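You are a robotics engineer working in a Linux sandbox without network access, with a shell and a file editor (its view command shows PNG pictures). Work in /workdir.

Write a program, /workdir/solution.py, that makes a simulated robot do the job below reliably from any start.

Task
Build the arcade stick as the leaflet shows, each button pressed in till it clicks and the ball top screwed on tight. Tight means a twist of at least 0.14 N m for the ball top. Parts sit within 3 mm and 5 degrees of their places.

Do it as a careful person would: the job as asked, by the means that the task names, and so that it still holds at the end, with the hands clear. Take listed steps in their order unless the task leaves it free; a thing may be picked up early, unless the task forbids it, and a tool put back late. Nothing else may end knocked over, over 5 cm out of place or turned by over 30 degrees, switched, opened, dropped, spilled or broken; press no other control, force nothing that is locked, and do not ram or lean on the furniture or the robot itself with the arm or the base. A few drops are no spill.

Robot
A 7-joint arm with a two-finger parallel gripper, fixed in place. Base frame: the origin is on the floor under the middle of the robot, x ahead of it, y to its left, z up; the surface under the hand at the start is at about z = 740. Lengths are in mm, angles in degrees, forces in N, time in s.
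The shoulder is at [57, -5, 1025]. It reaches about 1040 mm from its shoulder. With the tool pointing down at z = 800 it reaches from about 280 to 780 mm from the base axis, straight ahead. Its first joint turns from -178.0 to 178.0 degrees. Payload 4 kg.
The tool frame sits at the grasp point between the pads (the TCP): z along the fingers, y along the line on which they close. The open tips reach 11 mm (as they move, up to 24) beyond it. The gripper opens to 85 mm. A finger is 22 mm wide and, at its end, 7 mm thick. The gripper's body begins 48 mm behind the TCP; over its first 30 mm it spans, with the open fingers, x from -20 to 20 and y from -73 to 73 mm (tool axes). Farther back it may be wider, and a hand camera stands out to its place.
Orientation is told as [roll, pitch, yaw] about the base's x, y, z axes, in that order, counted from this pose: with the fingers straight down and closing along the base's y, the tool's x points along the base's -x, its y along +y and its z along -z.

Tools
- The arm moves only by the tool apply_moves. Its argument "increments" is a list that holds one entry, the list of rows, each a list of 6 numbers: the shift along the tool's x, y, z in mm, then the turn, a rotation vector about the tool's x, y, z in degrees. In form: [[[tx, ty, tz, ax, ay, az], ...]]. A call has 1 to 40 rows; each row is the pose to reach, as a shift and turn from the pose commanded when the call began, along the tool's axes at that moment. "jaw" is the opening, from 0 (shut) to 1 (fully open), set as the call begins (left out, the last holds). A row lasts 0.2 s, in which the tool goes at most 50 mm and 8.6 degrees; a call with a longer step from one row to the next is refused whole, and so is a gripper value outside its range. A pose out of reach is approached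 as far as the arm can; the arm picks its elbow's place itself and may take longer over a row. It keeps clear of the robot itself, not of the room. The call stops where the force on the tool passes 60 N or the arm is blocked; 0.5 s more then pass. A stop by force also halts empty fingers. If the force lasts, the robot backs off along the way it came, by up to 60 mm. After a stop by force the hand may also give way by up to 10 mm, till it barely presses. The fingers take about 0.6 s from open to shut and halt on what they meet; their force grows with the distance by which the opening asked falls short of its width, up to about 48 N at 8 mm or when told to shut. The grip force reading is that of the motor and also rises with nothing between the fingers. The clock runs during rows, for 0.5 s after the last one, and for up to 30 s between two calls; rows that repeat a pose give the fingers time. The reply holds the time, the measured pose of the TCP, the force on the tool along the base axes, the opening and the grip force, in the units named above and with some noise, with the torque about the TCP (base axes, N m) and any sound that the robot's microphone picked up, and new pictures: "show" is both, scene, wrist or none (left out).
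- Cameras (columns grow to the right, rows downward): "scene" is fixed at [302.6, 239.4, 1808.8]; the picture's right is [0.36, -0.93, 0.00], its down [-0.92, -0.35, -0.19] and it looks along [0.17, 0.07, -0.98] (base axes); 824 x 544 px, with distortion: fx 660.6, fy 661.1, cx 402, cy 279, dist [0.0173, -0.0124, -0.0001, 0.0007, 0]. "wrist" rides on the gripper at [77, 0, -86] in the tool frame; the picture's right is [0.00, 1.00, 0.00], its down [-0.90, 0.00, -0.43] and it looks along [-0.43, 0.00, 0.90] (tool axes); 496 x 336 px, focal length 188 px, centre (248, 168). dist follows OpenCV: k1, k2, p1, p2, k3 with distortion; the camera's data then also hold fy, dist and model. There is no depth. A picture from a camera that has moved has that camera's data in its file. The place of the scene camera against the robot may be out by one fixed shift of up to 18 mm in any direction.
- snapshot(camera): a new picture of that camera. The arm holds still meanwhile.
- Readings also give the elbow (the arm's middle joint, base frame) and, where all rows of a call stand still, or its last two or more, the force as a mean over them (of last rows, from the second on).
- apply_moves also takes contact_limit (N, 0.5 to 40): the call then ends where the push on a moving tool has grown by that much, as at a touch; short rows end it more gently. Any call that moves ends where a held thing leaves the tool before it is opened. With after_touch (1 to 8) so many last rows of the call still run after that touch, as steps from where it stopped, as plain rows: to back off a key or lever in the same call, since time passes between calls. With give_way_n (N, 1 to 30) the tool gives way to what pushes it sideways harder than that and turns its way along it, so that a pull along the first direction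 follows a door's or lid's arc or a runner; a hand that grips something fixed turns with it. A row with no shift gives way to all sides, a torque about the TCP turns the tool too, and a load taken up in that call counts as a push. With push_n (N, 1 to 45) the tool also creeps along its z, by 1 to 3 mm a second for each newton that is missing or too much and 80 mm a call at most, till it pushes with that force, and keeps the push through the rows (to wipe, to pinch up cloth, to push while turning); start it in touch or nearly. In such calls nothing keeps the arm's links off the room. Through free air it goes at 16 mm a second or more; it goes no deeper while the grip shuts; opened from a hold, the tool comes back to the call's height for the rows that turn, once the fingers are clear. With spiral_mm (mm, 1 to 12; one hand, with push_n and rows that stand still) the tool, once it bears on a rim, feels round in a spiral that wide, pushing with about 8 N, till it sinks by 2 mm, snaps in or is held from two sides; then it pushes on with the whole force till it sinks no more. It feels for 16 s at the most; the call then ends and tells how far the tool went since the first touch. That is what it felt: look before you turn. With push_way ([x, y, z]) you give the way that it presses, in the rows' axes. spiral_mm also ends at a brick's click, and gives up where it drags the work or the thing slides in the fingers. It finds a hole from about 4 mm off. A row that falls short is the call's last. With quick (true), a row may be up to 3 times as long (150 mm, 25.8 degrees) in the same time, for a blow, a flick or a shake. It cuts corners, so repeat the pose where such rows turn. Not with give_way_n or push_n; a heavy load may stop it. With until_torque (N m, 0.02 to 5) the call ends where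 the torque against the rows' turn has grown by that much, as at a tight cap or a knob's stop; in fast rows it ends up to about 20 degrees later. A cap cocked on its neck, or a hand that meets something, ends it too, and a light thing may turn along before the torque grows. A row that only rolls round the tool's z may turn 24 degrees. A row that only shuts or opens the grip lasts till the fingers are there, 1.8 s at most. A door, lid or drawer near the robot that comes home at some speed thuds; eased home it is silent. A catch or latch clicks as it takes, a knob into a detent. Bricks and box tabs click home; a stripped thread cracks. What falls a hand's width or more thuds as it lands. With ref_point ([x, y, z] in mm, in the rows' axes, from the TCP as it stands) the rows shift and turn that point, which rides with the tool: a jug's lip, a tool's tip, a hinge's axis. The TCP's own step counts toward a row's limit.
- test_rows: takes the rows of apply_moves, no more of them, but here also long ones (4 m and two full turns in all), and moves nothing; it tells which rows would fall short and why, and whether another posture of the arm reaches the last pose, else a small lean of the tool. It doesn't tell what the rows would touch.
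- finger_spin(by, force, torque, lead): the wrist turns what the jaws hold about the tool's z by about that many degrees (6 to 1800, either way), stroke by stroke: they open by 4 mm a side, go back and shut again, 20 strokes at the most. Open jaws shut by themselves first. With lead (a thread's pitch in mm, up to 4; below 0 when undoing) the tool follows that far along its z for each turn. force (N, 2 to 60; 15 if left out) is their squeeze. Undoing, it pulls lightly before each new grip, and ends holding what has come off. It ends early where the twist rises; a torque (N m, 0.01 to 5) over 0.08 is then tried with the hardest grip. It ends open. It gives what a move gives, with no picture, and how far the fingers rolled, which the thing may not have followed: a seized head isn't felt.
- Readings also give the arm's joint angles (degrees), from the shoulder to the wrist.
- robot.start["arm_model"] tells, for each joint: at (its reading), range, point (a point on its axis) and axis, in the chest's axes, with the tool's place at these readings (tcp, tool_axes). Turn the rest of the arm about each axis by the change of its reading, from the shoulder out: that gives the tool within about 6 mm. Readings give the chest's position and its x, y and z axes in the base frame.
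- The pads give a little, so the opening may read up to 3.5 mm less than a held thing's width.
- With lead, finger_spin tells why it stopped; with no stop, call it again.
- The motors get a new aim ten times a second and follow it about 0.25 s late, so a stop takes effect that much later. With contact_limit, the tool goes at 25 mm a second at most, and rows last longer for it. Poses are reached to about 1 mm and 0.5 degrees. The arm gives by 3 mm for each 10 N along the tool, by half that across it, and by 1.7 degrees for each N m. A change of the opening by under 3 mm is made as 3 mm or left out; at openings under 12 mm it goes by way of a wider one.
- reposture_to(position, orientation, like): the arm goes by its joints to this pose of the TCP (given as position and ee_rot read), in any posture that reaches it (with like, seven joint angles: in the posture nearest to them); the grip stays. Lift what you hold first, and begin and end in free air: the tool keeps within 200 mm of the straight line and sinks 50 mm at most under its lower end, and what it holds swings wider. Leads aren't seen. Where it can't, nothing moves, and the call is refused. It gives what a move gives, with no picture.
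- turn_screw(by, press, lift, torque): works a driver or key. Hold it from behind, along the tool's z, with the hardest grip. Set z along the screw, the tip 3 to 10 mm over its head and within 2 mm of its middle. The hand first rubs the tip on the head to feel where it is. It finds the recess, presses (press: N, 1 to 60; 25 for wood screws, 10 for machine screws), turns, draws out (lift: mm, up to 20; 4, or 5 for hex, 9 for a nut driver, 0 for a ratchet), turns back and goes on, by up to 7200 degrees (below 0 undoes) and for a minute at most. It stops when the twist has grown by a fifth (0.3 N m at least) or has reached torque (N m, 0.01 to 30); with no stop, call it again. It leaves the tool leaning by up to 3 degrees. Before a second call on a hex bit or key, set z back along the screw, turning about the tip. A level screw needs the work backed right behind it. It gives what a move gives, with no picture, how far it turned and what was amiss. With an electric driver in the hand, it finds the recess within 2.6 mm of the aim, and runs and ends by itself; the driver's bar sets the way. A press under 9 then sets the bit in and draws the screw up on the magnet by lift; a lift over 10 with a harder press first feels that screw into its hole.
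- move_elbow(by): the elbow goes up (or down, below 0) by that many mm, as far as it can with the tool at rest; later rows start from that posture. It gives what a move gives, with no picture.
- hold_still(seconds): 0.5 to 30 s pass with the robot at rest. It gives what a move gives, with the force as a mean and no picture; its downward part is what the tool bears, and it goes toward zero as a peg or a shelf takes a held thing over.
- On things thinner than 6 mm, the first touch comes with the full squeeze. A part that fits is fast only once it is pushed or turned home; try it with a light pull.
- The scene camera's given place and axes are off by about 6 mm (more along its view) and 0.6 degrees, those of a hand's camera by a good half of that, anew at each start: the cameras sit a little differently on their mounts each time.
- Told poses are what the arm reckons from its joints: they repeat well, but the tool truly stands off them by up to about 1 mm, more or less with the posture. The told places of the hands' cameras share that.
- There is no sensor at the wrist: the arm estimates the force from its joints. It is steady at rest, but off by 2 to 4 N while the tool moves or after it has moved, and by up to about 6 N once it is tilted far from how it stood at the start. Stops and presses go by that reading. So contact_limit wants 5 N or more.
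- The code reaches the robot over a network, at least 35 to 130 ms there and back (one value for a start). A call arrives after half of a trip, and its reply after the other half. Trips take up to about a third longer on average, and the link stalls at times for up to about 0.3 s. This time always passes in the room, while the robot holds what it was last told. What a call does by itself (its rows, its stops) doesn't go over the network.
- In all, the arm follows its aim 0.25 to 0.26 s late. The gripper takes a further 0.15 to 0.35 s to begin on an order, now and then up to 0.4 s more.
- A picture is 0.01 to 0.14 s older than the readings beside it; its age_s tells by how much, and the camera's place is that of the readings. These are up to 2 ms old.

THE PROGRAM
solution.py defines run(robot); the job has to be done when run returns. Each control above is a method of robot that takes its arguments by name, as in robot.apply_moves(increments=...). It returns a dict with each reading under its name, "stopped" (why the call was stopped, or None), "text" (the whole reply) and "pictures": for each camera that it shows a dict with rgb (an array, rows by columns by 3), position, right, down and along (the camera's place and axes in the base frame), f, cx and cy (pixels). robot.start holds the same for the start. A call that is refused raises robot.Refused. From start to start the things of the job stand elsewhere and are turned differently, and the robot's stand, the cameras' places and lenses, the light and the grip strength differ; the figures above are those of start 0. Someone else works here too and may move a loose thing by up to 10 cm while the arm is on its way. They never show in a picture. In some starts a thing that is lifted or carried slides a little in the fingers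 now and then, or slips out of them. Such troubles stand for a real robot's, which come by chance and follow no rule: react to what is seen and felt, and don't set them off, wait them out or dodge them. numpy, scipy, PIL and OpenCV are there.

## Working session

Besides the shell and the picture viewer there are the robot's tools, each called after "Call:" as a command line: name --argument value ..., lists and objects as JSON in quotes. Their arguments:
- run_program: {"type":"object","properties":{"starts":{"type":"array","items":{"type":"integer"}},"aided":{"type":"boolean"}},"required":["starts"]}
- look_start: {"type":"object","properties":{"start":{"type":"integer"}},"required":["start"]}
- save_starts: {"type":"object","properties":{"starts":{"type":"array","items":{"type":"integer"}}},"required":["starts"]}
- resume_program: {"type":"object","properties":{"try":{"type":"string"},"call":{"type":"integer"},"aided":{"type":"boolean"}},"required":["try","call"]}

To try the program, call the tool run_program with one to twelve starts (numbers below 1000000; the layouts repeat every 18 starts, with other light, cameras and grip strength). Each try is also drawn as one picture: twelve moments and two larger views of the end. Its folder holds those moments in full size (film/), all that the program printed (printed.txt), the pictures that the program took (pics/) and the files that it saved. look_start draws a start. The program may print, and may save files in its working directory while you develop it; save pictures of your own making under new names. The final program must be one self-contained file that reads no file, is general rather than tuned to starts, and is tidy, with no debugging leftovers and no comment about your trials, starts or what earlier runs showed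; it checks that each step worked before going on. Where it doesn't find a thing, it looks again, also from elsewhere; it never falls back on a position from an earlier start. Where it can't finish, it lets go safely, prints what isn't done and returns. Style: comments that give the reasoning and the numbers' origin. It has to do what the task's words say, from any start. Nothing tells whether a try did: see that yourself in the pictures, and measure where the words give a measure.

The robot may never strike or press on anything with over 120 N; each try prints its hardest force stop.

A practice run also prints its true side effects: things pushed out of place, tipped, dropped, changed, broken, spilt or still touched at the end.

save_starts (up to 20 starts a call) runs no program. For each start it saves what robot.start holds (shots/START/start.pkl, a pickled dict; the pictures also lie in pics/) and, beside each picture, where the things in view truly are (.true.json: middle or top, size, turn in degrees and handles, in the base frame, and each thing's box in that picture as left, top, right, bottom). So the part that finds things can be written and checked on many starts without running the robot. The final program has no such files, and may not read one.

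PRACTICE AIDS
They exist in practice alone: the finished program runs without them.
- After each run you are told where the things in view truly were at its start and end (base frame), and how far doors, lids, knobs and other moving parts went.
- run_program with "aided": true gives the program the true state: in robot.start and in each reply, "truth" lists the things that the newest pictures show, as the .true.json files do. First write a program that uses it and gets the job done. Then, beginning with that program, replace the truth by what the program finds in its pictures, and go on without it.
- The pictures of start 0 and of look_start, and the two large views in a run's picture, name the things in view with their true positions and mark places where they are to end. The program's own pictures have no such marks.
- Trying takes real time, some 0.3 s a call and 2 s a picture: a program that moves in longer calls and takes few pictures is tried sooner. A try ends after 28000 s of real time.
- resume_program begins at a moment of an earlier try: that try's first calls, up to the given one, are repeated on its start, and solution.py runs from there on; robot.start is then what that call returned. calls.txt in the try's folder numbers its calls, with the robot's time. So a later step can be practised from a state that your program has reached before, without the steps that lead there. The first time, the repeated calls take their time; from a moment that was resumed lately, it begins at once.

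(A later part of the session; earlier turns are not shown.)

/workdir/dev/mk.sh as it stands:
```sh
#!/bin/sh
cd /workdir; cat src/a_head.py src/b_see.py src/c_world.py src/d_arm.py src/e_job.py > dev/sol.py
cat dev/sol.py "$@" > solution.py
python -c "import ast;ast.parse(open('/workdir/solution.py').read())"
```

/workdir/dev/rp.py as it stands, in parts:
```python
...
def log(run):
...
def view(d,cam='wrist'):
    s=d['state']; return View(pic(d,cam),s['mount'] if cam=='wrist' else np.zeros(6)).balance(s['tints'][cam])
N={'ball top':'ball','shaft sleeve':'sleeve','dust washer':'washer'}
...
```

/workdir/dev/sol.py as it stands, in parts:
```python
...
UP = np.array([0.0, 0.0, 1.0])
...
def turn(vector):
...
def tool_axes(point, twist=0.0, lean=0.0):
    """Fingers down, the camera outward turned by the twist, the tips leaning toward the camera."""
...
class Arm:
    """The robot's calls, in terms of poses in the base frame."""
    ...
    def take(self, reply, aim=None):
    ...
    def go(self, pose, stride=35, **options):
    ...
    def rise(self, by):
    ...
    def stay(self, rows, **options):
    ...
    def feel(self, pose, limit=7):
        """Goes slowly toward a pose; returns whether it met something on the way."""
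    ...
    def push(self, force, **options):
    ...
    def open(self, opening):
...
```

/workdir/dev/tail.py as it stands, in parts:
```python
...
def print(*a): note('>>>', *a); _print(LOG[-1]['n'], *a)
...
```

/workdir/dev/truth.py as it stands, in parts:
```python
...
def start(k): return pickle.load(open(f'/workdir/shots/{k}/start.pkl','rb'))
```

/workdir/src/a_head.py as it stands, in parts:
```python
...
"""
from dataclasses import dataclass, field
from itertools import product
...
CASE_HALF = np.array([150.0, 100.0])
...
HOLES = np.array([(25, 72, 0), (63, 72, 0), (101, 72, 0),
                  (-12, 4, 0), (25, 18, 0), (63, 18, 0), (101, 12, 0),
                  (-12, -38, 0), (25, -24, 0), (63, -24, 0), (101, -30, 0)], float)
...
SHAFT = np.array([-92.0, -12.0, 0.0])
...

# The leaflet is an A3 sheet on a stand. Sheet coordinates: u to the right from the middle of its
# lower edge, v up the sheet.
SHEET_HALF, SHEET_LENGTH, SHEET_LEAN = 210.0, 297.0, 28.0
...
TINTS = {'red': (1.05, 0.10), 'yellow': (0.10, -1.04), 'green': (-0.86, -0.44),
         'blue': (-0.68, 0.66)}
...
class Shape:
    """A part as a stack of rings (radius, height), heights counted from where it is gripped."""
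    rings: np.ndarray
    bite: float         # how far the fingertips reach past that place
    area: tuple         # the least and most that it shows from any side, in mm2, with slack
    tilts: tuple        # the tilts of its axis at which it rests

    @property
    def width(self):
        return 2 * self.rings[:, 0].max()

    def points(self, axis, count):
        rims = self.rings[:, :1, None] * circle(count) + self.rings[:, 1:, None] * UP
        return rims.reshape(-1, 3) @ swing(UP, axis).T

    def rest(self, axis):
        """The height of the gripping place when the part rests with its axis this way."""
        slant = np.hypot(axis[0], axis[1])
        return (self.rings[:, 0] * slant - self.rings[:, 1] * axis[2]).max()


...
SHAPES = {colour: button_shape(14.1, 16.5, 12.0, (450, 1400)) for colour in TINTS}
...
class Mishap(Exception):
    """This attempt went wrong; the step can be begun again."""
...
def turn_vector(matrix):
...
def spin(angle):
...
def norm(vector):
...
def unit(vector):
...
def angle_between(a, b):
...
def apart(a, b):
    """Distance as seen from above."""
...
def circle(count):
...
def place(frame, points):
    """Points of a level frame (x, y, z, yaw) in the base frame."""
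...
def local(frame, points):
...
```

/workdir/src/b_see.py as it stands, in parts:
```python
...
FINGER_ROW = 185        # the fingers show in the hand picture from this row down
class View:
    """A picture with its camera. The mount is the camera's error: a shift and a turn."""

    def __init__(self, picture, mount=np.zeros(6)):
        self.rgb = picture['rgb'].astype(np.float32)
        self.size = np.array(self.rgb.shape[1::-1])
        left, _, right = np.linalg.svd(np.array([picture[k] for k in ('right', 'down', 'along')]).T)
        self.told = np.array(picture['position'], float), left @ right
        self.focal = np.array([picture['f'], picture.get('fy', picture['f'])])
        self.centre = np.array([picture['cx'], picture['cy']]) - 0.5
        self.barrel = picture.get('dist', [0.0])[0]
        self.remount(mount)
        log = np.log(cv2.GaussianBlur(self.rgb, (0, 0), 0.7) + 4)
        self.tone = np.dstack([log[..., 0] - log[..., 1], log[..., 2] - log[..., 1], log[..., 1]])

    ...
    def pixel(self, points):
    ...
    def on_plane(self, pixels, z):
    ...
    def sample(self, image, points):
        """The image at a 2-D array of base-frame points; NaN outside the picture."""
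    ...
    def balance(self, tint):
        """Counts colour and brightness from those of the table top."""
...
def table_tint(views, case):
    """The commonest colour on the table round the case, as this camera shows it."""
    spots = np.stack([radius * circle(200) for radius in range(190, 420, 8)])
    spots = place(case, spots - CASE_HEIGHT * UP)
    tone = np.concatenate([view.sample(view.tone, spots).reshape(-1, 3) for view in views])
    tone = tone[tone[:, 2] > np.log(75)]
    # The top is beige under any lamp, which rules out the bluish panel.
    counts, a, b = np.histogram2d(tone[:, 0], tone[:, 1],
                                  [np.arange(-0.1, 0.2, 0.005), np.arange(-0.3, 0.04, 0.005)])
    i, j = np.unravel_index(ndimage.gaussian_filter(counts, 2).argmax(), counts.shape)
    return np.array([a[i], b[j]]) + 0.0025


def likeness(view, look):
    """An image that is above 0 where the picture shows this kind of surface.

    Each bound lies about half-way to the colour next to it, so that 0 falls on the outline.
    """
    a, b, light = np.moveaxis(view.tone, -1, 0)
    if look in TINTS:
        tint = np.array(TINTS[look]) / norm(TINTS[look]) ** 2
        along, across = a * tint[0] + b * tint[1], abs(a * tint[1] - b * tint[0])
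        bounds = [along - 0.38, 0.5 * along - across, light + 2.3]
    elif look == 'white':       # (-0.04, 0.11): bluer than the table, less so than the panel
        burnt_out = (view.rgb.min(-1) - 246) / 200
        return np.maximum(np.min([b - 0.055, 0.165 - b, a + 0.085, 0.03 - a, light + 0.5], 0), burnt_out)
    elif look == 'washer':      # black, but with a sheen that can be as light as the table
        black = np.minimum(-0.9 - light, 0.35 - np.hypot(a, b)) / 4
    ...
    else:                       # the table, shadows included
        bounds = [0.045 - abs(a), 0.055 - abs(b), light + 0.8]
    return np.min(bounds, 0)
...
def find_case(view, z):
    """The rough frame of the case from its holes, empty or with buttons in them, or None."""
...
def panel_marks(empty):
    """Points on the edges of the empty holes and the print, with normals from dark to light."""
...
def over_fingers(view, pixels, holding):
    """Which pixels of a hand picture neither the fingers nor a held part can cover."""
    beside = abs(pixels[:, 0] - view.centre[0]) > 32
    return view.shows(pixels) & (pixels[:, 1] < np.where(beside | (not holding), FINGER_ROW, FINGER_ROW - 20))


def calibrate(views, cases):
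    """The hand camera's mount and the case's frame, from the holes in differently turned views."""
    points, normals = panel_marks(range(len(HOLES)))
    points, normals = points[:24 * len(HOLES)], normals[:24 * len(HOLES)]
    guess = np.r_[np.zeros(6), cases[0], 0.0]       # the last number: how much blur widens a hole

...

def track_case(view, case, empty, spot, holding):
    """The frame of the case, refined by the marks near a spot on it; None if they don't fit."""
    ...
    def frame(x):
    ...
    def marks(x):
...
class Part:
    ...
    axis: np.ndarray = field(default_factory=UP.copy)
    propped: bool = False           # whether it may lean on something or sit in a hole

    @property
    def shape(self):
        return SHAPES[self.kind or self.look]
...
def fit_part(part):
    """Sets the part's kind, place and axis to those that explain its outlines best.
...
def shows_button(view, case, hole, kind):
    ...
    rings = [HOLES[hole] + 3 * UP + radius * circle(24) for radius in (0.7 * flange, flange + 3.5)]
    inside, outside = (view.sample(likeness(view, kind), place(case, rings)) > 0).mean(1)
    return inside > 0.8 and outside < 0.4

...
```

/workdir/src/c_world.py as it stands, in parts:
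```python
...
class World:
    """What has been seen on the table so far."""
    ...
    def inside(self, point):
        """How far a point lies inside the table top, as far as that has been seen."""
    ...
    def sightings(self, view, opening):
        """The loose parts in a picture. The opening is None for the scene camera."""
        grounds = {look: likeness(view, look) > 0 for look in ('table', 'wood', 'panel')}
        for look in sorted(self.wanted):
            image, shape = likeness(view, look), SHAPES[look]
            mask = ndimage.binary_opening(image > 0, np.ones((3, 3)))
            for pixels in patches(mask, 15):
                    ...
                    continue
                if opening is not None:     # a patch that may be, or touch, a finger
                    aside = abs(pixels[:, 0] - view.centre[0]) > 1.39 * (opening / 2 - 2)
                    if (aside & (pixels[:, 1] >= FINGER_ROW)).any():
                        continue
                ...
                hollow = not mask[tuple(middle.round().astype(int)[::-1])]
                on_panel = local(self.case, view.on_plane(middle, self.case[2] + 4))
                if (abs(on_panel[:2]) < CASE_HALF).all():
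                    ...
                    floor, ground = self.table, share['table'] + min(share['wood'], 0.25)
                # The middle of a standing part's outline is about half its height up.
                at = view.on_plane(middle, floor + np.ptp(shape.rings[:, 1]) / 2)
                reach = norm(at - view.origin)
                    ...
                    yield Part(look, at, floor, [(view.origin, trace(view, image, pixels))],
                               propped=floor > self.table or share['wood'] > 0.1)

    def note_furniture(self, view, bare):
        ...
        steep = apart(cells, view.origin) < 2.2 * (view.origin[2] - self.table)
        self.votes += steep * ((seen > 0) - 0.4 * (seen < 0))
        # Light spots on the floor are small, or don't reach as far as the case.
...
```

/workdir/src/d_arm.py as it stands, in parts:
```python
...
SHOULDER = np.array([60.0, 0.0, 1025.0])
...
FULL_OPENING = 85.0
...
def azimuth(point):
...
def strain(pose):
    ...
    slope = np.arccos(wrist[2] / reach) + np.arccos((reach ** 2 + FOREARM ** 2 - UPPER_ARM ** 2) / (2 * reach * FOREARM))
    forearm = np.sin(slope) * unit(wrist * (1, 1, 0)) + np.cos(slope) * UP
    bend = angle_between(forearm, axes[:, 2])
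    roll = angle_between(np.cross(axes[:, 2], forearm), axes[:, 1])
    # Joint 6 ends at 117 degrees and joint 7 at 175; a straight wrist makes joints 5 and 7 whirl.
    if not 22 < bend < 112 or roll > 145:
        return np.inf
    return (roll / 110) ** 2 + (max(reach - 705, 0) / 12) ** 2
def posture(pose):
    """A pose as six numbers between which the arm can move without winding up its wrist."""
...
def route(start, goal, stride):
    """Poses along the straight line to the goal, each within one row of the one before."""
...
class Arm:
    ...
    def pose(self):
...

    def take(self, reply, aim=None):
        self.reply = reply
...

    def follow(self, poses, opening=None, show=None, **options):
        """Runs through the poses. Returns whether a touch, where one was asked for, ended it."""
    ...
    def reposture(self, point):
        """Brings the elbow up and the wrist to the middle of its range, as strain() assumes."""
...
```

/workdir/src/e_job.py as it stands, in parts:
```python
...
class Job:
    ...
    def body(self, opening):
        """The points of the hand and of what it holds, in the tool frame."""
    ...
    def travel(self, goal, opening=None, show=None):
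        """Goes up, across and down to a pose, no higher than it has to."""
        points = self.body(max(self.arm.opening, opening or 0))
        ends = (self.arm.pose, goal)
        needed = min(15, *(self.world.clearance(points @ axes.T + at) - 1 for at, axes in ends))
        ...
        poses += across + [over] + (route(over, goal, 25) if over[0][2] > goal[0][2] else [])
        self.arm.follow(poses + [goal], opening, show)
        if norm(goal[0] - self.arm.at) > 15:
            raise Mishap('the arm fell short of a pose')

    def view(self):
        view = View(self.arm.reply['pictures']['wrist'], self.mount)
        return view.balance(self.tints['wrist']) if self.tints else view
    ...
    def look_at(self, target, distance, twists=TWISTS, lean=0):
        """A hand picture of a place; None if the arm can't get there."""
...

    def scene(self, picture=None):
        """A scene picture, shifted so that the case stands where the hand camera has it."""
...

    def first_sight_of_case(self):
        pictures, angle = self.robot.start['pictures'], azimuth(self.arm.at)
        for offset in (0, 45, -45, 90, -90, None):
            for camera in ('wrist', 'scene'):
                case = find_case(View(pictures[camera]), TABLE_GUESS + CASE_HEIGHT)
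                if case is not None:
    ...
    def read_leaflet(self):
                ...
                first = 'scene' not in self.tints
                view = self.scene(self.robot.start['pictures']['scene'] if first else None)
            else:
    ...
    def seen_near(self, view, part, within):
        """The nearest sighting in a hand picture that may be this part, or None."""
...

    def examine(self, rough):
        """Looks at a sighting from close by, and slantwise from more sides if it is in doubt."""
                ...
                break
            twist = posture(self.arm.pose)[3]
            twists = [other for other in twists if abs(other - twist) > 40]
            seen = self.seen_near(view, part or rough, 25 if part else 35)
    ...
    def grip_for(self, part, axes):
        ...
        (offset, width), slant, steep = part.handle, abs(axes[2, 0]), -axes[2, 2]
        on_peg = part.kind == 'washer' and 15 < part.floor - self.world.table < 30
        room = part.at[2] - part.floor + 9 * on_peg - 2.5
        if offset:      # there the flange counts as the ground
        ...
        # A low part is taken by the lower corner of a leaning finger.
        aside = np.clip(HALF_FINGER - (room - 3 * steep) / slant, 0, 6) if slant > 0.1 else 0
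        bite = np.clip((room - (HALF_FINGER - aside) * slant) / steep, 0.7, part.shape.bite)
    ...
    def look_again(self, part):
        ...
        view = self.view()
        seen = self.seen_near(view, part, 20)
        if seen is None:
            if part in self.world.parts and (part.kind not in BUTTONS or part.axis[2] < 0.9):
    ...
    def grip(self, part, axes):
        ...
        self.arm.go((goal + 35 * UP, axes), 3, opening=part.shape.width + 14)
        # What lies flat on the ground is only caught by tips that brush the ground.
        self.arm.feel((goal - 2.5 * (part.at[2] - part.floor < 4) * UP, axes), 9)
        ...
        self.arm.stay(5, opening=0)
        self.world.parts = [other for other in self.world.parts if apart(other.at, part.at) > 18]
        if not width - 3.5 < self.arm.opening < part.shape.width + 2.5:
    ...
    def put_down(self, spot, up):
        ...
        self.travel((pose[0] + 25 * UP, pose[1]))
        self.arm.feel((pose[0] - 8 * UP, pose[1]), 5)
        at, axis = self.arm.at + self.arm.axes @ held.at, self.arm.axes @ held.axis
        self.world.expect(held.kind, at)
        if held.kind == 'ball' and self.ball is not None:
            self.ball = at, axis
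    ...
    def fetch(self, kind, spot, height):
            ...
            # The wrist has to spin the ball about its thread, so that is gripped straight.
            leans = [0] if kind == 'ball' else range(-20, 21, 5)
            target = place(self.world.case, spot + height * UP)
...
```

View /tmp/a.png

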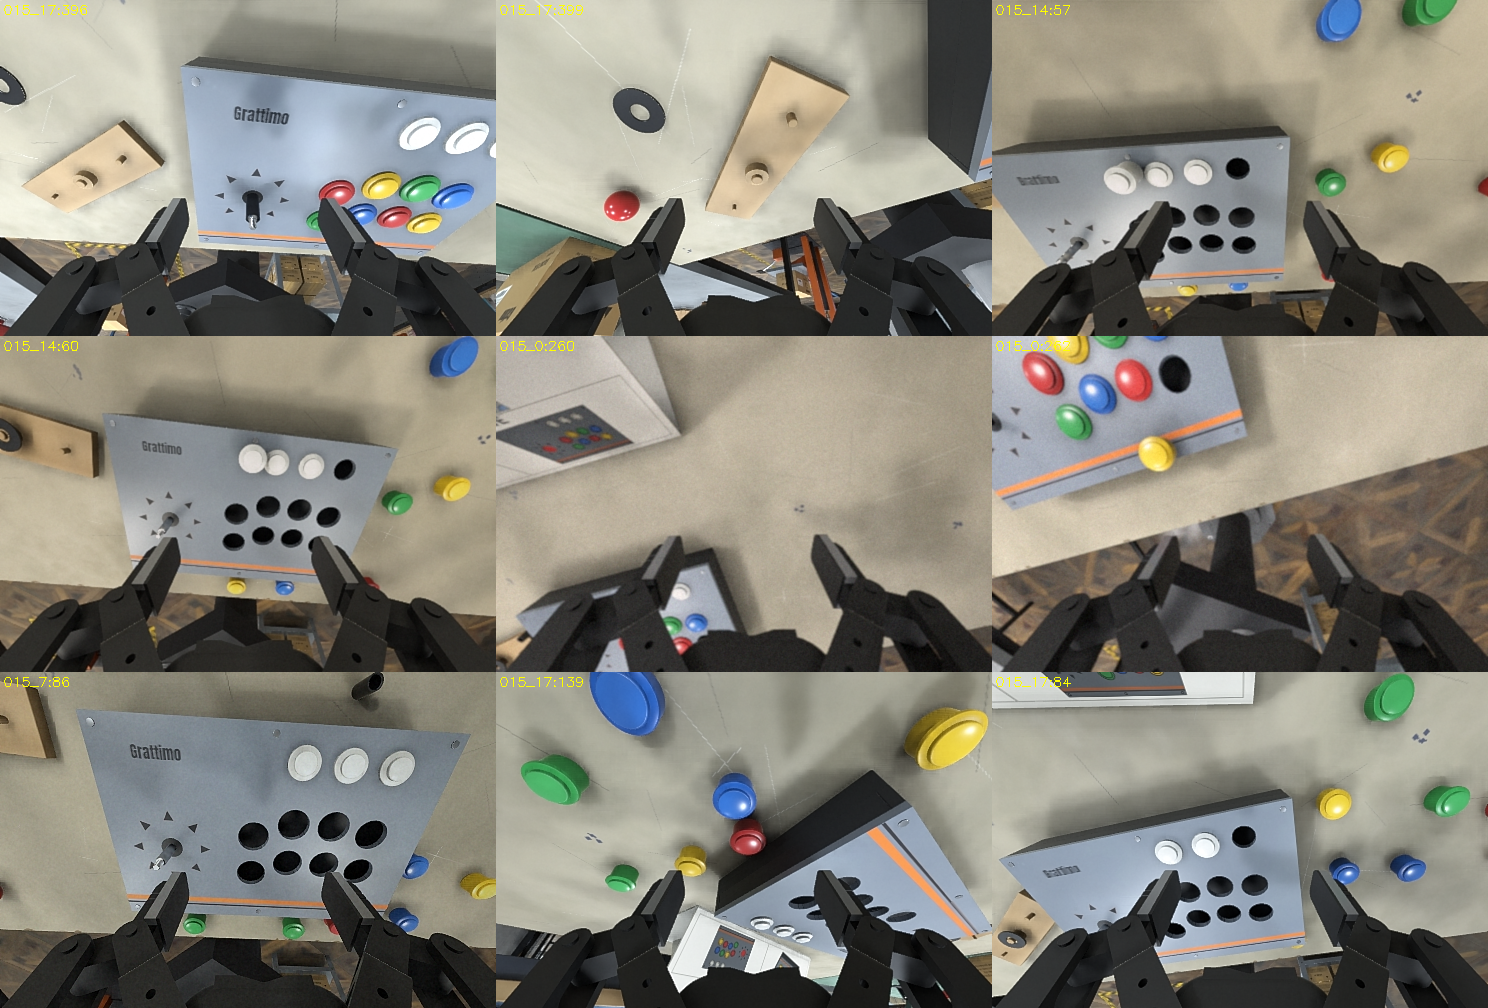

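```bash
cd /workdir && grep -E "FIT_PART washer|LOOK_AGAIN washer" runs/015_start17/log.txt | cut -c1-150; sed -n '400,405p' runs/015_start17/calls.txt | cut -c1-200; cat > dev/e6.py <<'E'


def run(robot):
    np.set_printoptions(precision=1, suppress=True)
    arm = Arm(robot)
    def say(t):
        w = [x for x in arm.reply.get('truth') or [] if 'washer' in x['name']]
        print(t, arm.at, arm.reply['wrist_force'], arm.opening, arm.reply['grasp_force'], [round(q) for q in arm.reply['joint angles']], w and (w[0]['centre'], w[0]['tilt']))
    say('start')
    arm.take(robot.move_elbow(by=200)); say('elbow'); print(arm.reply['text'][-300:])
    arm.take(robot.move_elbow(by=200)); say('elbow'); print(arm.reply['stopped'])
    axes = arm.axes; spot = np.array([310.3, 665.9, 0])
    for force, to in ((4, 35), (10, 34.5), (20, 34), (10, 32)):
        arm.go((spot + 790 * UP, axes), 20, opening=42); arm.stay(3)
        arm.feel((spot + 758 * UP, axes), 5); say('touch')
        arm.push(force); say('push')
        arm.push(force, opening=to); say('shut')
        arm.stay(3); arm.go((arm.at + 35 * UP, arm.axes), 5, show='wrist'); say(f'lift {force} {to}')
        arm.feel((spot + 764 * UP, axes), 5); arm.open(42); arm.rise(20)
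E
sh dev/mk.sh dev/e6.py
```

```text
FIT_PART washer [271.4 566.8 761.2] [0. 0. 1.] views 1 misfit 0.15 lead inf TRUE dust washer d=[-0.4  0.2  0.8] tilt 0 yaw -8.0
LOOK_AGAIN washer [271.4 567.1 761.2] TRUE dust washer d=[-0.4 -0.1  0.8] tilt 0 yaw -8.0
FIT_PART washer [310.2 665.9 740.2] [0. 0. 1.] views 1 misfit 0.19 lead inf TRUE dust washer d=[-0.2  0.1  0.8] tilt 180 yaw -107.0
LOOK_AGAIN washer [310.5 666.1 740.2] TRUE dust washer d=[-0.5 -0.1  0.8] tilt 180 yaw -107.0
FIT_PART washer [308.  667.1 740.2] [0. 0. 1.] views 1 misfit 0.19 lead inf TRUE dust washer d=[-0.  -0.1  0.8] tilt 180 yaw -107.0
LOOK_AGAIN washer [307.9 667.1 740.2] TRUE dust washer d=[ 0.1 -0.1  0.8] tilt 180 yaw -107.0
FIT_PART washer [304.8 674.1 740.2] [0. 0. 1.] views 1 misfit 0.19 lead inf TRUE dust washer d=[ 0.2 -0.1  0.8] tilt 180 yaw -100.0
LOOK_AGAIN washer [305.  673.5 740.2] TRUE dust washer d=[0.  0.5 0.8] tilt 180 yaw -100.0
FIT_PART washer [306.9 674.2 740.2] [0. 0. 1.] views 1 misfit 0.19 lead inf TRUE dust washer d=[0.1 0.8 0.8] tilt 180 yaw -100.0
LOOK_AGAIN washer [307.1 674.6 740.2] TRUE dust washer d=[-0.1  0.4  0.8] tilt 180 yaw -100.0
FIT_PART washer [307.1 675.2 740.2] [0. 0. 1.] views 1 misfit 0.19 lead inf TRUE dust washer d=[-1.1 -0.2  0.8] tilt 180 yaw -100.0
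LOOK_AGAIN washer [306.4 675.  740.2] TRUE dust washer d=[-0.4 -0.   0.8] tilt 180 yaw -100.0
400 935.8 s apply_moves
401 938.3 s apply_moves
402 939.8 s apply_moves
403 942.9 s apply_moves
404 945.2 s apply_moves
405 947.6 s apply_moves
```

Call:
resume_program --try "015_start17" --call 402 --aided true

```text
start 17: the program crashed; ended at 986 s after 29 calls; force stops 0; side effects: none; picture: runs/017_start17/film.png
truly, at the start (base frame, mm): arcade stick case middle [502.0, 389.0, 784.0], turned -45.0 degrees; shaft sleeve middle [158.0, 520.0, 753.0], turned 163.0 degrees; dust washer middle [272.0, 565.0, 762.0], turned -12.0 degrees; red button middle [801.0, 126.0, 752.0], turned 177.0 degrees; yellow button middle [506.0, 191.0, 752.0], turned -148.0 degrees; green button middle [767.0, 196.0, 752.0], turned -172.0 degrees; blue button middle [640.0, 221.0, 752.0], turned -103.0 degrees; green button middle [791.0, 324.0, 752.0], turned -40.0 degrees; blue button middle [688.0, 154.0, 752.0], turned -4.0 degrees; red button middle [770.0, 59.0, 752.0], turned -87.0 degrees; yellow button middle [697.0, 298.0, 752.0], turned 57.0 degrees; white button middle [407.0, 262.0, 752.0], turned -129.0 degrees; white button middle [413.0, 656.0, 752.0], turned 105.0 degrees; white button middle [204.0, 457.0, 752.0], turned -44.0 degrees; ball top middle [193.0, 705.0, 757.0], turned -80.0 degrees; peg block middle [272.0, 565.0, 752.0], turned -12.0 degrees
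truly, at the end (base frame, mm): arcade stick case middle [502.0, 388.0, 784.0], turned -45.0 degrees; shaft sleeve middle [429.0, 445.0, 805.0], turned -39.0 degrees; dust washer middle [309.0, 665.0, 741.0], turned -108.0 degrees; red button middle [529.0, 326.0, 787.0], turned 149.0 degrees; yellow button middle [552.0, 295.0, 787.0], turned 74.0 degrees; green button middle [467.0, 370.0, 787.0], turned -146.0 degrees; blue button middle [582.0, 325.0, 787.0], turned 146.0 degrees; green button middle [559.0, 356.0, 787.0], turned -77.0 degrees; blue button middle [503.0, 353.0, 787.0], turned -1.0 degrees; red button middle [497.0, 399.0, 787.0], turned -54.0 degrees; yellow button middle [533.0, 383.0, 787.0], turned 60.0 degrees; white button middle [624.0, 367.0, 787.0], turned 137.0 degrees; white button middle [571.0, 421.0, 787.0], turned 88.0 degrees; white button middle [598.0, 394.0, 787.0], turned -130.0 degrees; ball top middle [193.0, 705.0, 757.0], turned -80.0 degrees; peg block middle [271.0, 565.0, 752.0], turned -12.0 degrees
 ([310.0, 666.0, 741.0], 180)
: [-0.07, 0.14, 0.03]
gripper_width: 50.0
grasp_force: 0.2
joint angles: [64.5, 74.3, -28.0, 25.1, 27.3, 83.5, -6.7]
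elbow: [240.0, 362.0, 1142.0]
out of reach, approached as far as the arm can: row 1
chest position: [-0.1, 0.0, 1024.9]
chest axes: [[1.0, 0.0, 0.0], [0.0, 1.0, 0.0], [0.0, 0.0, 1.0]]
elbow [310.1 666.  798.5] [0.1, 1.1, 2.7] 50.0 0.0 [66, 73, -17, 26, 17, 82, -4] ([310.0, 666.0, 741.0], 180)
None
touch [310.9 665.9 762.2] [-0.2, -0.1, 3.9] 42.0 0.0 [66, 75, -17, 28, 17, 78, -5] ([310.0, 666.0, 741.0], 180)
push [310.9 666.  762.2] [-0.3, -0.1, 4.8] 42.0 0.4 [66, 75, -17, 28, 17, 78, -4] ([310.0, 666.0, 741.0], 180)
shut [310.6 666.4 764.5] [-0.3, -0.6, 3.4] 35.1 0.3 [66, 75, -17, 28, 17, 78, -4] ([310.0, 666.0, 741.0], 180)
lift 4 35 [310.3 666.1 797.5] [0.3, 1.0, -0.2] 35.1 0.0 [66, 73, -17, 26, 16, 82, -4] []
touch [310.9 665.8 762.1] [-0.8, -0.7, 4.0] 42.0 0.0 [66, 75, -16, 29, 16, 78, -5] ([310.0, 666.0, 741.0], 180)
push [310.9 665.9 762. ] [-1.5, -3.1, 9.8] 42.4 0.6 [66, 75, -16, 29, 16, 77, -4] ([310.0, 666.0, 741.0], 180)
shut [310.9 668.  764.2] [-0.4, -2.1, 10.0] 35.1 1.1 [66, 75, -16, 28, 16, 78, -5] ([311.0, 667.0, 741.0], 179)
lift 10 34.5 [310.2 666.6 792.8] [1.1, 0.3, -0.5] 34.8 0.0 [66, 73, -16, 27, 16, 81, -4] []
touch [310.5 665.8 762.2] [0.8, 0.5, 2.5] 42.0 0.5 [66, 75, -16, 28, 16, 78, -4] ([311.0, 665.0, 741.0], 180)
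push [310.2 666.2 762. ] [-1.5, -7.6, 19.6] 42.4 3.0 [66, 75, -16, 28, 16, 78, -4] ([311.0, 665.0, 741.0], 180)
shut [310.6 668.9 764.9] [-2.5, -6.3, 19.8] 32.9 2.7 [66, 75, -16, 28, 16, 78, -4] ([309.0, 668.0, 741.0], 180)
Traceback (most recent call last):
  File "solution.py", line 1553, in run
    arm.stay(3); arm.go((arm.at + 35 * UP, arm.axes), 5, show='wrist'); say(f'lift {force} {to}')
                 ~~~~~~^^^^^^^^^^^^^^^^^^^^^^^^^^^^^^^^^^^^^^^^^^^^^^^
  File "solution.py", line 859, in go
    return self.follow(route(self.pose, pose, stride), **options)
           ~~~~~~~~~~~^^^^^^^^^^^^^^^^^^^^^^^^^^^^^^^^^^^^^^^^^^^
  File "solution.py", line 855, in follow
    raise Mishap(f'the arm was stopped: {self.reply["stopped"]}')
<run_path>.Mishap: the arm was stopped: stopped in row 5: the held thing left the tool; the commanded pose is now the measured one
```

```bash
cd /workdir && grep -h -B2 "GRIP washer" runs/01[45]*/log.txt | grep -E "grip/(stay|rise)" | grep -o " w [0-9.]*" | tr '\n' ' '; cat > dev/e6.py <<'E'


def run(robot):
    np.set_printoptions(precision=1, suppress=True)
    arm = Arm(robot); W = [None]
    def say(t):
        w = [x for x in arm.reply.get('truth') or [] if 'washer' in x['name']]
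        if w: W[0] = w[0]
        print(t, arm.at, arm.reply['wrist_force'][2], arm.opening, arm.reply['grasp_force'], w and (w[0]['centre'], w[0]['tilt']))
    say('start')
    base = arm.axes
    for force, to, lean in ((3, 32, 0), (6, 30, 0), (10, 32, 0), (6, 0, 0), (3, 32, 20), (8, 32, 20), (8, 0, 20), (20, 32, 20)):
      try:
        axes = base @ turn((0, lean, 0)); edge = np.array([-9 * (lean > 0), 0, 24])
        spot = np.r_[W[0]['centre'][:2], 740] - axes @ edge
        arm.go((spot + 30 * UP, axes), 20, opening=42); arm.stay(3)
        arm.feel((spot - 5 * UP, axes), 5)
        arm.push(force)
        arm.push(force, opening=to); say('shut')
        arm.go((arm.at + 30 * UP, arm.axes), 3); arm.stay(2, show='both'); say(f'lift {force} {to} {lean}')
      except Mishap as e: say(f'lost {force} {to} {lean}')
      arm.feel((spot, axes), 5); arm.open(42); arm.rise(30); arm.stay(2, show='both')
      w = [x for x in arm.reply.get('truth') or [] if 'washer' in x['name']]
      if w: W[0] = w[0]
    def q(): return [round(q) for q in arm.reply['joint angles']], arm.reply['elbow'], arm.at, arm.reply['time_s']
    arm.go((np.array([300, 450, 900.]), base)); arm.go((np.array([520, 100, 900.]), tool_axes(np.array([520, 100, 900.])) @ turn((35, 0, 0)))); print(q())
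    for by in (20, 40, 100, 300, 300):
        arm.take(robot.move_elbow(by=by)); print(by, q())
E
sh dev/mk.sh dev/e6.py
```

```text
 w 37.2  w 37.2  w 37.6  w 37.6  w 36.7  w 36.7  w 36.7  w 36.7  w 38.1  w 38.1  w 36.9  w 36.9  w 36.5  w 36.5  w 37.6  w 37.6  w 36.5  w 36.5  w 37.2  w 37.2 
```

Call:
resume_program --try "015_start17" --call 402 --aided true

```text
start 17: the program ran to its end; ended at 1088 s after 94 calls; force stops 1, the hardest at 60 N; side effects: none; picture: runs/018_start17/film.png
truly, at the start (base frame, mm): arcade stick case middle [502.0, 389.0, 784.0], turned -45.0 degrees; shaft sleeve middle [158.0, 520.0, 753.0], turned 163.0 degrees; dust washer middle [272.0, 565.0, 762.0], turned -12.0 degrees; red button middle [801.0, 126.0, 752.0], turned 177.0 degrees; yellow button middle [506.0, 191.0, 752.0], turned -148.0 degrees; green button middle [767.0, 196.0, 752.0], turned -172.0 degrees; blue button middle [640.0, 221.0, 752.0], turned -103.0 degrees; green button middle [791.0, 324.0, 752.0], turned -40.0 degrees; blue button middle [688.0, 154.0, 752.0], turned -4.0 degrees; red button middle [770.0, 59.0, 752.0], turned -87.0 degrees; yellow button middle [697.0, 298.0, 752.0], turned 57.0 degrees; white button middle [407.0, 262.0, 752.0], turned -129.0 degrees; white button middle [413.0, 656.0, 752.0], turned 105.0 degrees; white button middle [204.0, 457.0, 752.0], turned -44.0 degrees; ball top middle [193.0, 705.0, 757.0], turned -80.0 degrees; peg block middle [272.0, 565.0, 752.0], turned -12.0 degrees
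truly, at the end (base frame, mm): arcade stick case middle [502.0, 388.0, 784.0], turned -45.0 degrees; shaft sleeve middle [429.0, 445.0, 805.0], turned -39.0 degrees; dust washer middle [302.0, 665.0, 741.0], turned -109.0 degrees; red button middle [529.0, 326.0, 787.0], turned 149.0 degrees; yellow button middle [552.0, 295.0, 787.0], turned 74.0 degrees; green button middle [467.0, 370.0, 787.0], turned -146.0 degrees; blue button middle [582.0, 325.0, 787.0], turned 146.0 degrees; green button middle [559.0, 356.0, 787.0], turned -77.0 degrees; blue button middle [503.0, 353.0, 787.0], turned -1.0 degrees; red button middle [497.0, 399.0, 787.0], turned -54.0 degrees; yellow button middle [533.0, 383.0, 787.0], turned 60.0 degrees; white button middle [624.0, 367.0, 787.0], turned 137.0 degrees; white button middle [571.0, 421.0, 787.0], turned 88.0 degrees; white button middle [598.0, 394.0, 787.0], turned -130.0 degrees; ball top middle [193.0, 705.0, 757.0], turned -80.0 degrees
start [310.4 665.8 798.4] 2.0 50.0 0.1 ([310.0, 666.0, 741.0], 180)
shut [309.8 666.4 765.2] 4.4 31.9 0.5 ([309.0, 667.0, 741.0], 180)
lift 3 32 0 [310.  666.2 794.2] 0.6 31.9 0.0 []
shut [309.1 668.1 765.4] 4.0 30.4 0.0 ([309.0, 668.0, 741.0], 180)
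lift 6 30 0 [309.2 667.3 793.5] -1.4 30.0 0.1 ([309.0, 668.0, 741.0], 180)
shut [309.5 669.8 764.7] 9.6 32.5 0.9 ([306.0, 669.0, 741.0], 180)
lift 10 32 0 [308.6 668.  787.6] 0.1 32.5 0.0 []
shut [304.4 668.1 765.7] 5.8 0.0 46.4 ([309.0, 666.0, 741.0], 180)
lost 6 0 0 [303.3 666.8 774.3] 0.3 0.0 43.8 ([309.0, 665.0, 741.0], 180)
shut [308.7 665.8 767.4] 3.8 31.9 0.4 ([306.0, 668.0, 741.0], 180)
lift 3 32 20 [309.1 665.2 796.3] -0.5 31.9 0.1 ([306.0, 667.0, 741.0], 180)
shut [306.2 667.9 765.3] 8.1 35.9 15.9 ([305.0, 667.0, 741.0], 180)
lift 8 32 20 [305.6 667.5 788.7] 0.3 35.9 16.4 ([305.0, 666.0, 765.0], 180)
shut [305.5 667.8 765.3] 7.1 35.9 54.5 ([305.0, 668.0, 741.0], 180)
lift 8 0 20 [305.3 667.2 788. ] -0.8 35.9 54.6 ([305.0, 667.0, 764.0], 180)
shut [304.8 668.1 765.2] 19.6 35.9 16.3 ([304.0, 667.0, 741.0], 180)
lift 20 32 20 [303.1 666.2 779.8] 0.9 35.9 15.8 ([302.0, 665.0, 756.0], 180)
([-34, 47, -46, 90, -3, 59, 11], [306.0, -177.8, 1316.0], array([519.3, 100.3, 902.2]), 1082.2)
20 ([-30, 44, -37, 91, -10, 60, 17], [306.0, -152.0, 1330.2], array([519.2, 100.4, 902.4]), 1083.3)
40 ([-12, 38, -6, 92, -32, 66, 36], [312.2, -60.0, 1355.9], array([518.8, 100.5, 902.4]), 1085.1)
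100 ([-12, 38, -6, 92, -32, 66, 36], [312.2, -60.0, 1355.9], array([518.8, 100.4, 902.4]), 1085.9)
300 ([-12, 38, -6, 92, -32, 66, 36], [312.2, -60.0, 1355.9], array([518.8, 100.4, 902.4]), 1086.8)
300 ([-12, 38, -6, 92, -32, 66, 36], [312.2, -60.0, 1355.9], array([518.8, 100.4, 902.4]), 1087.6)
```

```bash
cd /workdir && cat > /tmp/ed.py <<'E'
import re
def sub(f, a, b, n=1):
    s = open('/workdir/src/' + f).read()
    assert s.count(a) >= 1, (f, a)
    assert n != 1 or s.count(a) == 1, (f, a, s.count(a))
    open('/workdir/src/' + f, 'w').write(s.replace(a, b))
def between(f, a, b, new):
    s = open('/workdir/src/' + f).read()
    i = s.index(a); j = s.index(b, i) if b else len(s)
    open('/workdir/src/' + f, 'w').write(s[:i] + new + s[j:])
E
cat > /tmp/p.py <<'E'
import sys; sys.path.insert(0,'/tmp')
from ed import *
# ---- arm
sub('d_arm.py', """    forearm = np.sin(slope) * unit(wrist * (1, 1, 0)) + np.cos(slope) * UP
    bend = angle_between(forearm, axes[:, 2])
""", """    forearm, below = (np.sin(a) * unit(wrist * (1, 1, 0)) + np.cos(a) * UP for a in (slope, slope + np.pi / 2))
    bend = angle_between(forearm, axes[:, 2])
""")
sub('d_arm.py', """    # Joint 6 ends at 117 degrees and joint 7 at 175; a straight wrist makes joints 5 and 7 whirl.
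    if not 22 < bend < 112 or roll > 145:
""", """    # Joint 6 ends at 117 degrees and joint 7 at 175. The hand has to stay bent down from the
    # forearm: passing through a straight wrist makes joints 5 and 7 whirl.
    if not 22 < bend < 112 or roll > 145 or below @ axes[:, 2] < 0.2:
""")
between('d_arm.py', "    def follow(", "    def go(", '''    def follow(self, poses, opening=None, show=None, in_free_air=False, **options):
        """Runs through the poses. Returns whether a touch, where one was asked for, ended it."""
        if opening is not None:
            options['jaw'] = float(min(opening / FULL_OPENING, 1))
        while poses:
            # Leaning swings the elbow out sideways, so it is put back up every 30 degrees.
            if in_free_air and abs(self.reply['joint angles'][2]) > 25:
                self.take(self.robot.move_elbow(by=250), self.aim)
            catching_up = route(self.pose, poses[0], 45)[:-1]
            if len(catching_up) > 2:
                raise Mishap('the arm fell short of a pose')
            poses = catching_up + poses
            # Twenty rows turn by less than half a circle, so their rotation vectors stay in line.
            leans = [angle_between(axes[:, 2], self.axes[:, 2]) for _, axes in poses[:20]]
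            count = next((i for i, lean in enumerate(leans) if lean > 35), 20)
            batch, poses = poses[:count], poses[count:]
            rows = [np.r_[(at - self.aim) @ self.axes, turn_vector(self.axes.T @ axes)] for at, axes in batch]
            if show and not poses:
                options['show'] = show
            reply = self.robot.apply_moves(increments=[np.array(rows).tolist()], **options)
            self.take(reply, None if reply['stopped'] or 'push_n' in options else batch[-1][0])
            if reply['stopped']:
                if 'contact_limit' in options or 'push_n' in options:
                    return True
                raise Mishap(f'the arm was stopped: {reply["stopped"]}')
        return False

''')
sub('d_arm.py', """    def take(self, reply""", """    @property
    def flipped(self):
        \"\"\"Whether the wrist has gone over to its other way of holding a pose.\"\"\"
        return self.reply['joint angles'][5] < 0 or abs(self.reply['joint angles'][4]) > 130

    def take(self, reply""")
# ---- job
sub('e_job.py', """        points = self.body(max(self.arm.opening, opening or 0))
""", """        if self.arm.flipped:
            self.go_home()
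        points = self.body(max(self.arm.opening, opening or 0))
""")
sub('e_job.py', "self.arm.follow(poses + [goal], opening, show)\n        if norm(goal[0] - self.arm.at) > 15:",
 "self.arm.follow(poses + [goal], opening, show, in_free_air=True)\n        if norm(goal[0] - self.arm.at) > 15 or norm(turn_vector(goal[1].T @ self.arm.axes)) > 6:")
sub('e_job.py', """    def view(self):""", """    def go_home(self):
        \"\"\"Draws the hand up and back from the leaflet, and sets the joints to their usual posture.\"\"\"
        home = SHOULDER + spin(azimuth(self.arm.at)) @ (430, 0, -25)
        self.arm.rise(60)
        with suppress(Mishap):      # with a joint at its end it gets only part of the way
            self.arm.go((home, self.arm.axes))
        self.arm.reposture(home)

    def view(self):""")
sub('a_head.py', "from dataclasses", "from contextlib import suppress\nfrom dataclasses")
sub('e_job.py', """        self.arm.feel((pose[0] - 8 * UP, pose[1]), 5)
""", """        self.arm.feel((pose[0] - 8 * UP, pose[1]), 5)
        if self.arm.at[2] > pose[0][2] + 10:
            raise Mishap('the part did not get down to the table')
""")
sub('e_job.py', "0, 6) if slant > 0.1 else 0", "0, 9 if part.flat else 6) if slant > 0.1 else 0")
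sub('b_see.py', """    @property
    def seen_from""", """    @property
    def flat(self):
        return self.at[2] - self.floor < 4 and self.kind == 'washer' and not self.on_peg

    @property
    def seen_from""")
sub('b_see.py', """sit in a hole

""", """sit in a hole
    on_peg: bool = False

""")
sub('e_job.py', """        on_peg = part.kind == 'washer' and 15 < part.floor - self.world.table < 30
        room = part.at[2] - part.floor + 9 * on_peg - 2.5""", """        room = part.at[2] - part.floor + 9 * part.on_peg - 2.5""")
between('e_job.py', "        # What lies flat on the ground", "        self.world.parts = [other for other in self.world.parts if apart(other.at, part.at) > 18]", """        self.arm.feel((goal - 4 * part.flat * UP, axes), 9)
        if self.arm.at[2] > goal[2] + 2.5 + 2 * part.flat:
            raise Mishap(f'the fingers met something on the way down to the {part.kind} part')
        if part.flat:       # only corners that are pressed on the ground catch it
            self.arm.push(8)
            self.arm.push(8, opening=0)
        self.arm.stay(5, opening=0)
""")
sub('e_job.py', "leans = [0] if kind == 'ball' else range(-20, 21, 5)", "leans = [0] if kind == 'ball' else [-20, 20] if part.flat else range(-20, 21, 5)")

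# ---- seeing
sub('b_see.py', '''    def __init__(self, picture, mount=np.zeros(6)):
        self.rgb = picture['rgb'].astype(np.float32)
        self.size = np.array(self.rgb.shape[1::-1])
''', '''    def __init__(self, pictures, camera, mount=np.zeros(6)):
        picture = pictures[camera]
        self.rgb = picture['rgb'].astype(np.float32)
        self.size = np.array(self.rgb.shape[1::-1])
        self.finger_row = FINGER_ROW if camera == 'wrist' else self.size[1]
        self.burnt = (self.rgb.min(-1) - 246) / 200     # above 0 where overexposed to plain white
''')
sub('b_see.py', "    tone = tone[tone[:, 2] > np.log(75)]", "    tone = tone[(tone[:, 2] > np.log(75)) & (tone[:, 2] < np.log(238))]     # lit, but not burnt out")
sub('b_see.py', """        burnt_out = (view.rgb.min(-1) - 246) / 200
""", "")
sub('b_see.py', "light + 0.5], 0), burnt_out)", "light + 0.5], 0), view.burnt)")
sub('b_see.py', "0.055 - abs(b), light + 0.8]", "0.055 - abs(b), light + 0.8, -view.burnt]")
sub('b_see.py', """    """ + '"""Which pixels of a hand picture neither', '    """Which pixels of a picture neither')
sub('b_see.py', "np.where(beside | (not holding), FINGER_ROW, FINGER_ROW - 20))", "view.finger_row - 20 * (holding & ~beside))")
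sub('b_see.py', '''def calibrate(views, cases):
    """The hand camera's mount and the case's frame, from the holes in differently turned views."""
    points, normals = panel_marks(range(len(HOLES)))
    points, normals = points[:24 * len(HOLES)], normals[:24 * len(HOLES)]
''', '''def calibrate(views, cases, empty):
    """A camera's mount, the case's frame and the misfit in pixels, from views of the empty holes."""
    points, normals = (marks[:24 * len(empty)] for marks in panel_marks(empty))
''')
sub('b_see.py', "def track_case(", '''def anchor(view, case, empty):
    """Moves a scene view so that it has the case at this frame. Returns how surely: 0, 1 or 2."""
    seen = find_case(view, case[2])
    if seen is None or apart(seen[:3], case[:3]) > 40:
        return 0
    sure = False
    if len(empty) > 6:      # the holes' edges also tell the turn and the distance
        _, fine, misfit = calibrate([view], [seen], empty)
        seen, sure = fine, misfit < 0.3
    view.origin, view.axes = place(case, local(seen, view.origin)), spin(case[3] - seen[3]) @ view.axes
    return 1 + sure


def dazzled(view, part):
    """Whether the ground round a white part is so overexposed that its outline is lost."""
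    ground = part.at + np.array([radius * circle(24) for radius in (24, 30)])
    return part.look == 'white' and (view.sample(view.burnt, ground) > -0.03).mean() > 0.15


def track_case(''')
sub('b_see.py', """    inside, outside = (view.sample(likeness(view, kind), place(case, rings)) > 0).mean(1)
    return inside > 0.8 and outside < 0.4""", """    (inside, outside), (_, burnt) = (view.sample(image, place(case, rings)) > 0
                                     for image in (likeness(view, kind), view.burnt))
    return inside.mean() > 0.8 and (outside & ~burnt).mean() < 0.4""")
# ---- world
sub('c_world.py', """        for look in sorted(self.wanted):
            image, shape = likeness(view, look), SHAPES[look]
""", """        grounds['table'] |= view.burnt > -0.05
        for look in sorted(self.wanted):
            image, shape = likeness(view, look), SHAPES[look]
            seated = [HOLES[hole] for hole, kind in self.filled.items() if kind == look]
            for hole in seated:     # a dropped part may touch one of its own colour
                outline = place(self.case, hole + (shape.points(UP, 24) + 2 * UP).clip((-99, -99, 0)) * 1.08)
                cv2.fillConvexPoly(image, cv2.convexHull(view.pixel(outline).round().astype(np.int32)), -0.05)
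""")
between('c_world.py', "                on_panel = local(", "                # The middle of a standing", """                half_height = np.ptp(shape.rings[:, 1]) / 2
                on_panel = local(self.case, view.on_plane(middle, self.case[2] + half_height / 2))
                on_peg = look == 'washer' and (share['wood'] > 0.3 or self.block is not None and apart(
                    view.on_plane(middle, self.table + PEG_SEAT), self.block[:3]) < 25)
                if (abs(on_panel[:2]) < CASE_HALF).all():
                    fixed = [*HOLES, SHAFT] if look in ('sleeve', 'washer') else seated
                    if look not in self.dropped or any(apart(spot, on_panel) < 13 for spot in fixed):
                        continue
                    floor, ground, on_peg = self.case[2], share['panel'] + share['table'] + (look in TINTS), False
                elif on_peg:
                    floor, ground, hollow = self.table + PEG_SEAT, 1, True
                else:
                    floor, ground = self.table, share['table'] + min(share['wood'], 0.25) + 0.3 * (look in TINTS)
""")
sub('c_world.py', "floor + np.ptp(shape.rings[:, 1]) / 2)", "floor + half_height)")
sub('c_world.py', "propped=floor > self.table or share['wood'] > 0.1)", "propped=floor > self.table or share['wood'] > 0.1, on_peg=on_peg)")
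sub('a_head.py', "\n# The leaflet is an A3", "PEG_SEAT = 21.0         # the washer on the peg of its wooden block, over the table\n\n# The leaflet is an A3")
sub('c_world.py', "(seen > 0) - 0.4 * (seen < 0))", "(seen > 0) - 0.4 * ((seen < 0) & (view.sample(view.burnt, cells) < -0.05)))")
sub('c_world.py', """        if opening is not None:
            bare[FINGER_ROW:] = np.maximum(bare[FINGER_ROW:], 0)    # the fingers are no evidence
""", """        bare[view.finger_row:] = np.maximum(bare[view.finger_row:], 0)      # the fingers are no evidence
""")
# ---- job: scene
sub('e_job.py', "View(self.arm.reply['pictures']['wrist'], self.mount)", "View(self.arm.reply['pictures'], 'wrist', self.mount)")
between('e_job.py', "    def scene(self", "    def first_sight", '''    def scene(self, reply=None):
        """A scene picture, moved so that the case stands where the hand camera has it."""
        view = View((reply or self.robot.snapshot(camera='scene'))['pictures'], 'scene')
        if 'scene' not in self.tints:
            self.tints['scene'] = table_tint([view], self.world.case)
        view.sure = anchor(view.balance(self.tints['scene']), self.world.case, self.world.empty) == 2
        return view

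''')
sub('e_job.py', "View(pictures[camera])", "View(pictures, camera)")
sub('e_job.py', "calibrate(views, cases)", "calibrate(views, cases, self.world.empty)")
sub('e_job.py', "self.robot.start['pictures']['scene']", "self.robot.start", 2)
sub('e_job.py', """    def examine(self, rough):""", '''    def examine_from_above(self, rough):
        """Measures a part with the scene camera, with the arm out of the way of it and the case."""
        middle = azimuth(self.world.case)
        side = 1 if azimuth(rough.at) < middle else -1
        for angle in (45, 65, -70):
            self.look_at(SHOULDER + spin(middle + side * angle) @ (420, 0, self.world.table - SHOULDER[2]), 200, [0])
            view = self.scene()
            if view.sure:
                part = min((part for part in self.world.sightings(view, None)
                            if part.look == rough.look and apart(part.at, rough.at) < 35),
                           key=lambda part: apart(part.at, rough.at), default=None)
                if part is not None:
                    return part, fit_part(part)[0]
        return None, np.inf

    def examine(self, rough):''')
sub('e_job.py', """            twist = posture(self.arm.pose)[3]
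            twists = [other""", """            if dazzled(view, rough):
                part, misfit = self.examine_from_above(rough)
                break
            twist = posture(self.arm.pose)[3]
            twists = [other""")
sub('e_job.py', """        seen = self.seen_near(view, part, 20)
""", """        if dazzled(view, part):
            return
        seen = self.seen_near(view, part, 20)
""")
E
python /tmp/p.py && sed -i "s/View(pic(d,cam),s\['mount'\]/View({cam:pic(d,cam)},cam,s['mount']/" dev/rp.py && sh dev/mk.sh dev/tail.py && cat dev/t2.py | head -30; cat > /tmp/t.py <<'E'
from rp import *
import json,time
E=[];n=0
for s in range(74):
    st=pickle.load(open(f'shots/{s}/start.pkl','rb')); T=json.load(open(f'shots/{s}/pics/000_scene.true.json'))['things']
    c=[t for t in T if 'case' in t['name']]
    if not c: continue
    c=c[0]; j=Job(type('R',(),{'start':st})); j.world=w=World(np.r_[c['centre'][:2],792,c['yaw']]); v=j.scene(st)
    if not v.sure: print(s,'unsure'); continue
    P=[p for p in w.sightings(v,None) if p.look=='white']; o=[]
    for t in T:
        if 'white' in t['name']:
            p=min(P,key=lambda p:apart(p.at,np.array(t['centre'])),default=None)
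            if p is None or apart(p.at,np.array(t['centre']))>20: o.append('miss'); continue
            m,l=fit_part(p); e=apart(p.at,np.array(t['centre'])); E.append(e)
            if e>3 or p.axis[2]<.9 or m>1: o.append((round(e,1),round(p.axis[2],1),round(m,2),round(l,2)))
    if o: print(s,len(P),[x if isinstance(x,str) else tuple(map(float,x)) for x in o])
print(np.percentile(E,[50,75,90,97]))
E
./py /tmp/t.py
```

```text
import sys; sys.path.insert(0,'/workdir/dev')
from sol import *
from truth import truth, start
ims=[]
for k in map(int,sys.argv[1:]):
    S=start(k); T=truth(k)
    v=View(S['pictures']['scene']); case=find_case(v,792.)
    if case is None: print(k,'no case'); continue
    v.balance(table_tint([v],case)); w=World(case)
    bare=v.sample(likeness(v,'table'),w.CELLS+740*UP)>0
    im=np.nan_to_num(v.sample(v.rgb,w.CELLS+740*UP)).astype(np.uint8)[...,::-1]//2
    im[bare]=200
    op=ndimage.binary_opening(bare,np.ones((3,3)))
    lab,_=ndimage.label(op); near=apart(w.CELLS,case[:3])<260
    ids=[i for i in np.unique(lab[near]) if i]
    reg=np.isin(lab,ids); im[reg]=255
    pts=np.float32(w.CELLS[reg][:,:2]); hull=cv2.convexHull(pts)
    ds=[cv2.pointPolygonTest(hull,tuple(map(float,t['centre'][:2])),True) for t in T if any(x in t['name'] for x in ('button','sleeve','washer','ball'))]
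    print(k,np.sort(ds)[:3].round(),np.round(cv2.minAreaRect(pts)[1]),round(cv2.minAreaRect(pts)[2]))
    im=np.ascontiguousarray(im); cv2.polylines(im,[((hull[:,0]+(900,1000))/10).astype(np.int32)[:,::-1]],True,(0,0,255))
    ims.append(im[::-1,::-1][:150])
while len(ims)%6: ims.append(ims[0]*0)
cv2.imwrite('/tmp/a.png',np.vstack([np.hstack(ims[i:i+6]) for i in range(0,len(ims),6)]))
2 2 ['miss']
4 2 ['miss']
5 3 [(4.9, 1.0, 0.43, 0.16), (3.3, 1.0, 0.36, 0.06), (3.0, 1.0, 0.27, 0.06)]
8 3 [(3.3, 1.0, 0.56, 0.1)]
9 2 ['miss', (3.2, 1.0, 0.5, 0.04), (3.1, 1.0, 0.47, 0.11)]
11 3 [(6.0, 0.1, 0.71, 0.14), (5.9, 0.1, 0.67, 0.05)]
14 3 [(4.2, 0.1, 0.72, 0.1), (5.8, 0.1, 0.73, 0.18), (5.9, 0.1, 0.72, 0.22)]
15 3 [(6.0, 1.0, 0.76, 0.01), (4.7, 1.0, 0.76, 0.03), (8.1, 0.1, 0.87, 0.29)]
17 unsure
20 2 ['miss']
23 3 [(3.3, 1.0, 0.49, 0.22)]
24 3 [(9.3, 0.1, 0.84, 0.13)]
25 3 [(3.7, 1.0, 0.65, 0.06), (6.3, 0.1, 0.89, 0.29), (3.2, 1.0, 0.7, 0.1)]
36 1 ['miss']
38 2 ['miss']
40 unsure
41 3 [(4.8, 1.0, 0.52, 0.15), (3.6, 1.0, 0.59, 0.07), (3.5, 1.0, 0.63, 0.06)]
42 3 [(7.0, 0.1, 0.7, 0.05)]
44 3 [(3.6, 1.0, 0.77, 0.01), (6.3, 0.1, 0.73, 0.06)]
45 2 ['miss', (3.6, 1.0, 0.6, 0.08)]
47 3 [(2.2, -1.0, 0.42, 0.01)]
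50 3 [(6.0, 0.1, 0.62, 0.18), (5.4, -1.0, 1.07, 0.01)]
52 2 ['miss', (7.1, 0.1, 0.62, 0.08)]
54 3 [(4.9, 0.1, 0.69, 0.06), (3.8, 1.0, 0.69, 0.05)]
59 3 [(1.1, 0.1, 0.71, 0.05), (2.0, 0.1, 0.73, 0.13), (2.9, 0.1, 0.63, 0.07)]
60 3 [(3.3, 1.0, 0.72, 0.08)]
61 3 [(3.3, 1.0, 0.61, 0.12)]
63 3 [(5.5, 0.1, 0.95, 0.02), (7.0, 0.1, 0.81, 0.13), (5.4, 0.1, 0.9, 0.15)]
64 4 [(9.0, 0.1, 0.74, 0.11), (5.0, 0.1, 0.69, 0.03)]
65 3 [(5.1, 0.1, 0.64, 0.04)]
68 1 ['miss', 'miss']
72 2 ['miss']
73 3 [(3.1, 1.0, 0.56, 0.12)]
[1.5 2.6 4.9 6.3]
```

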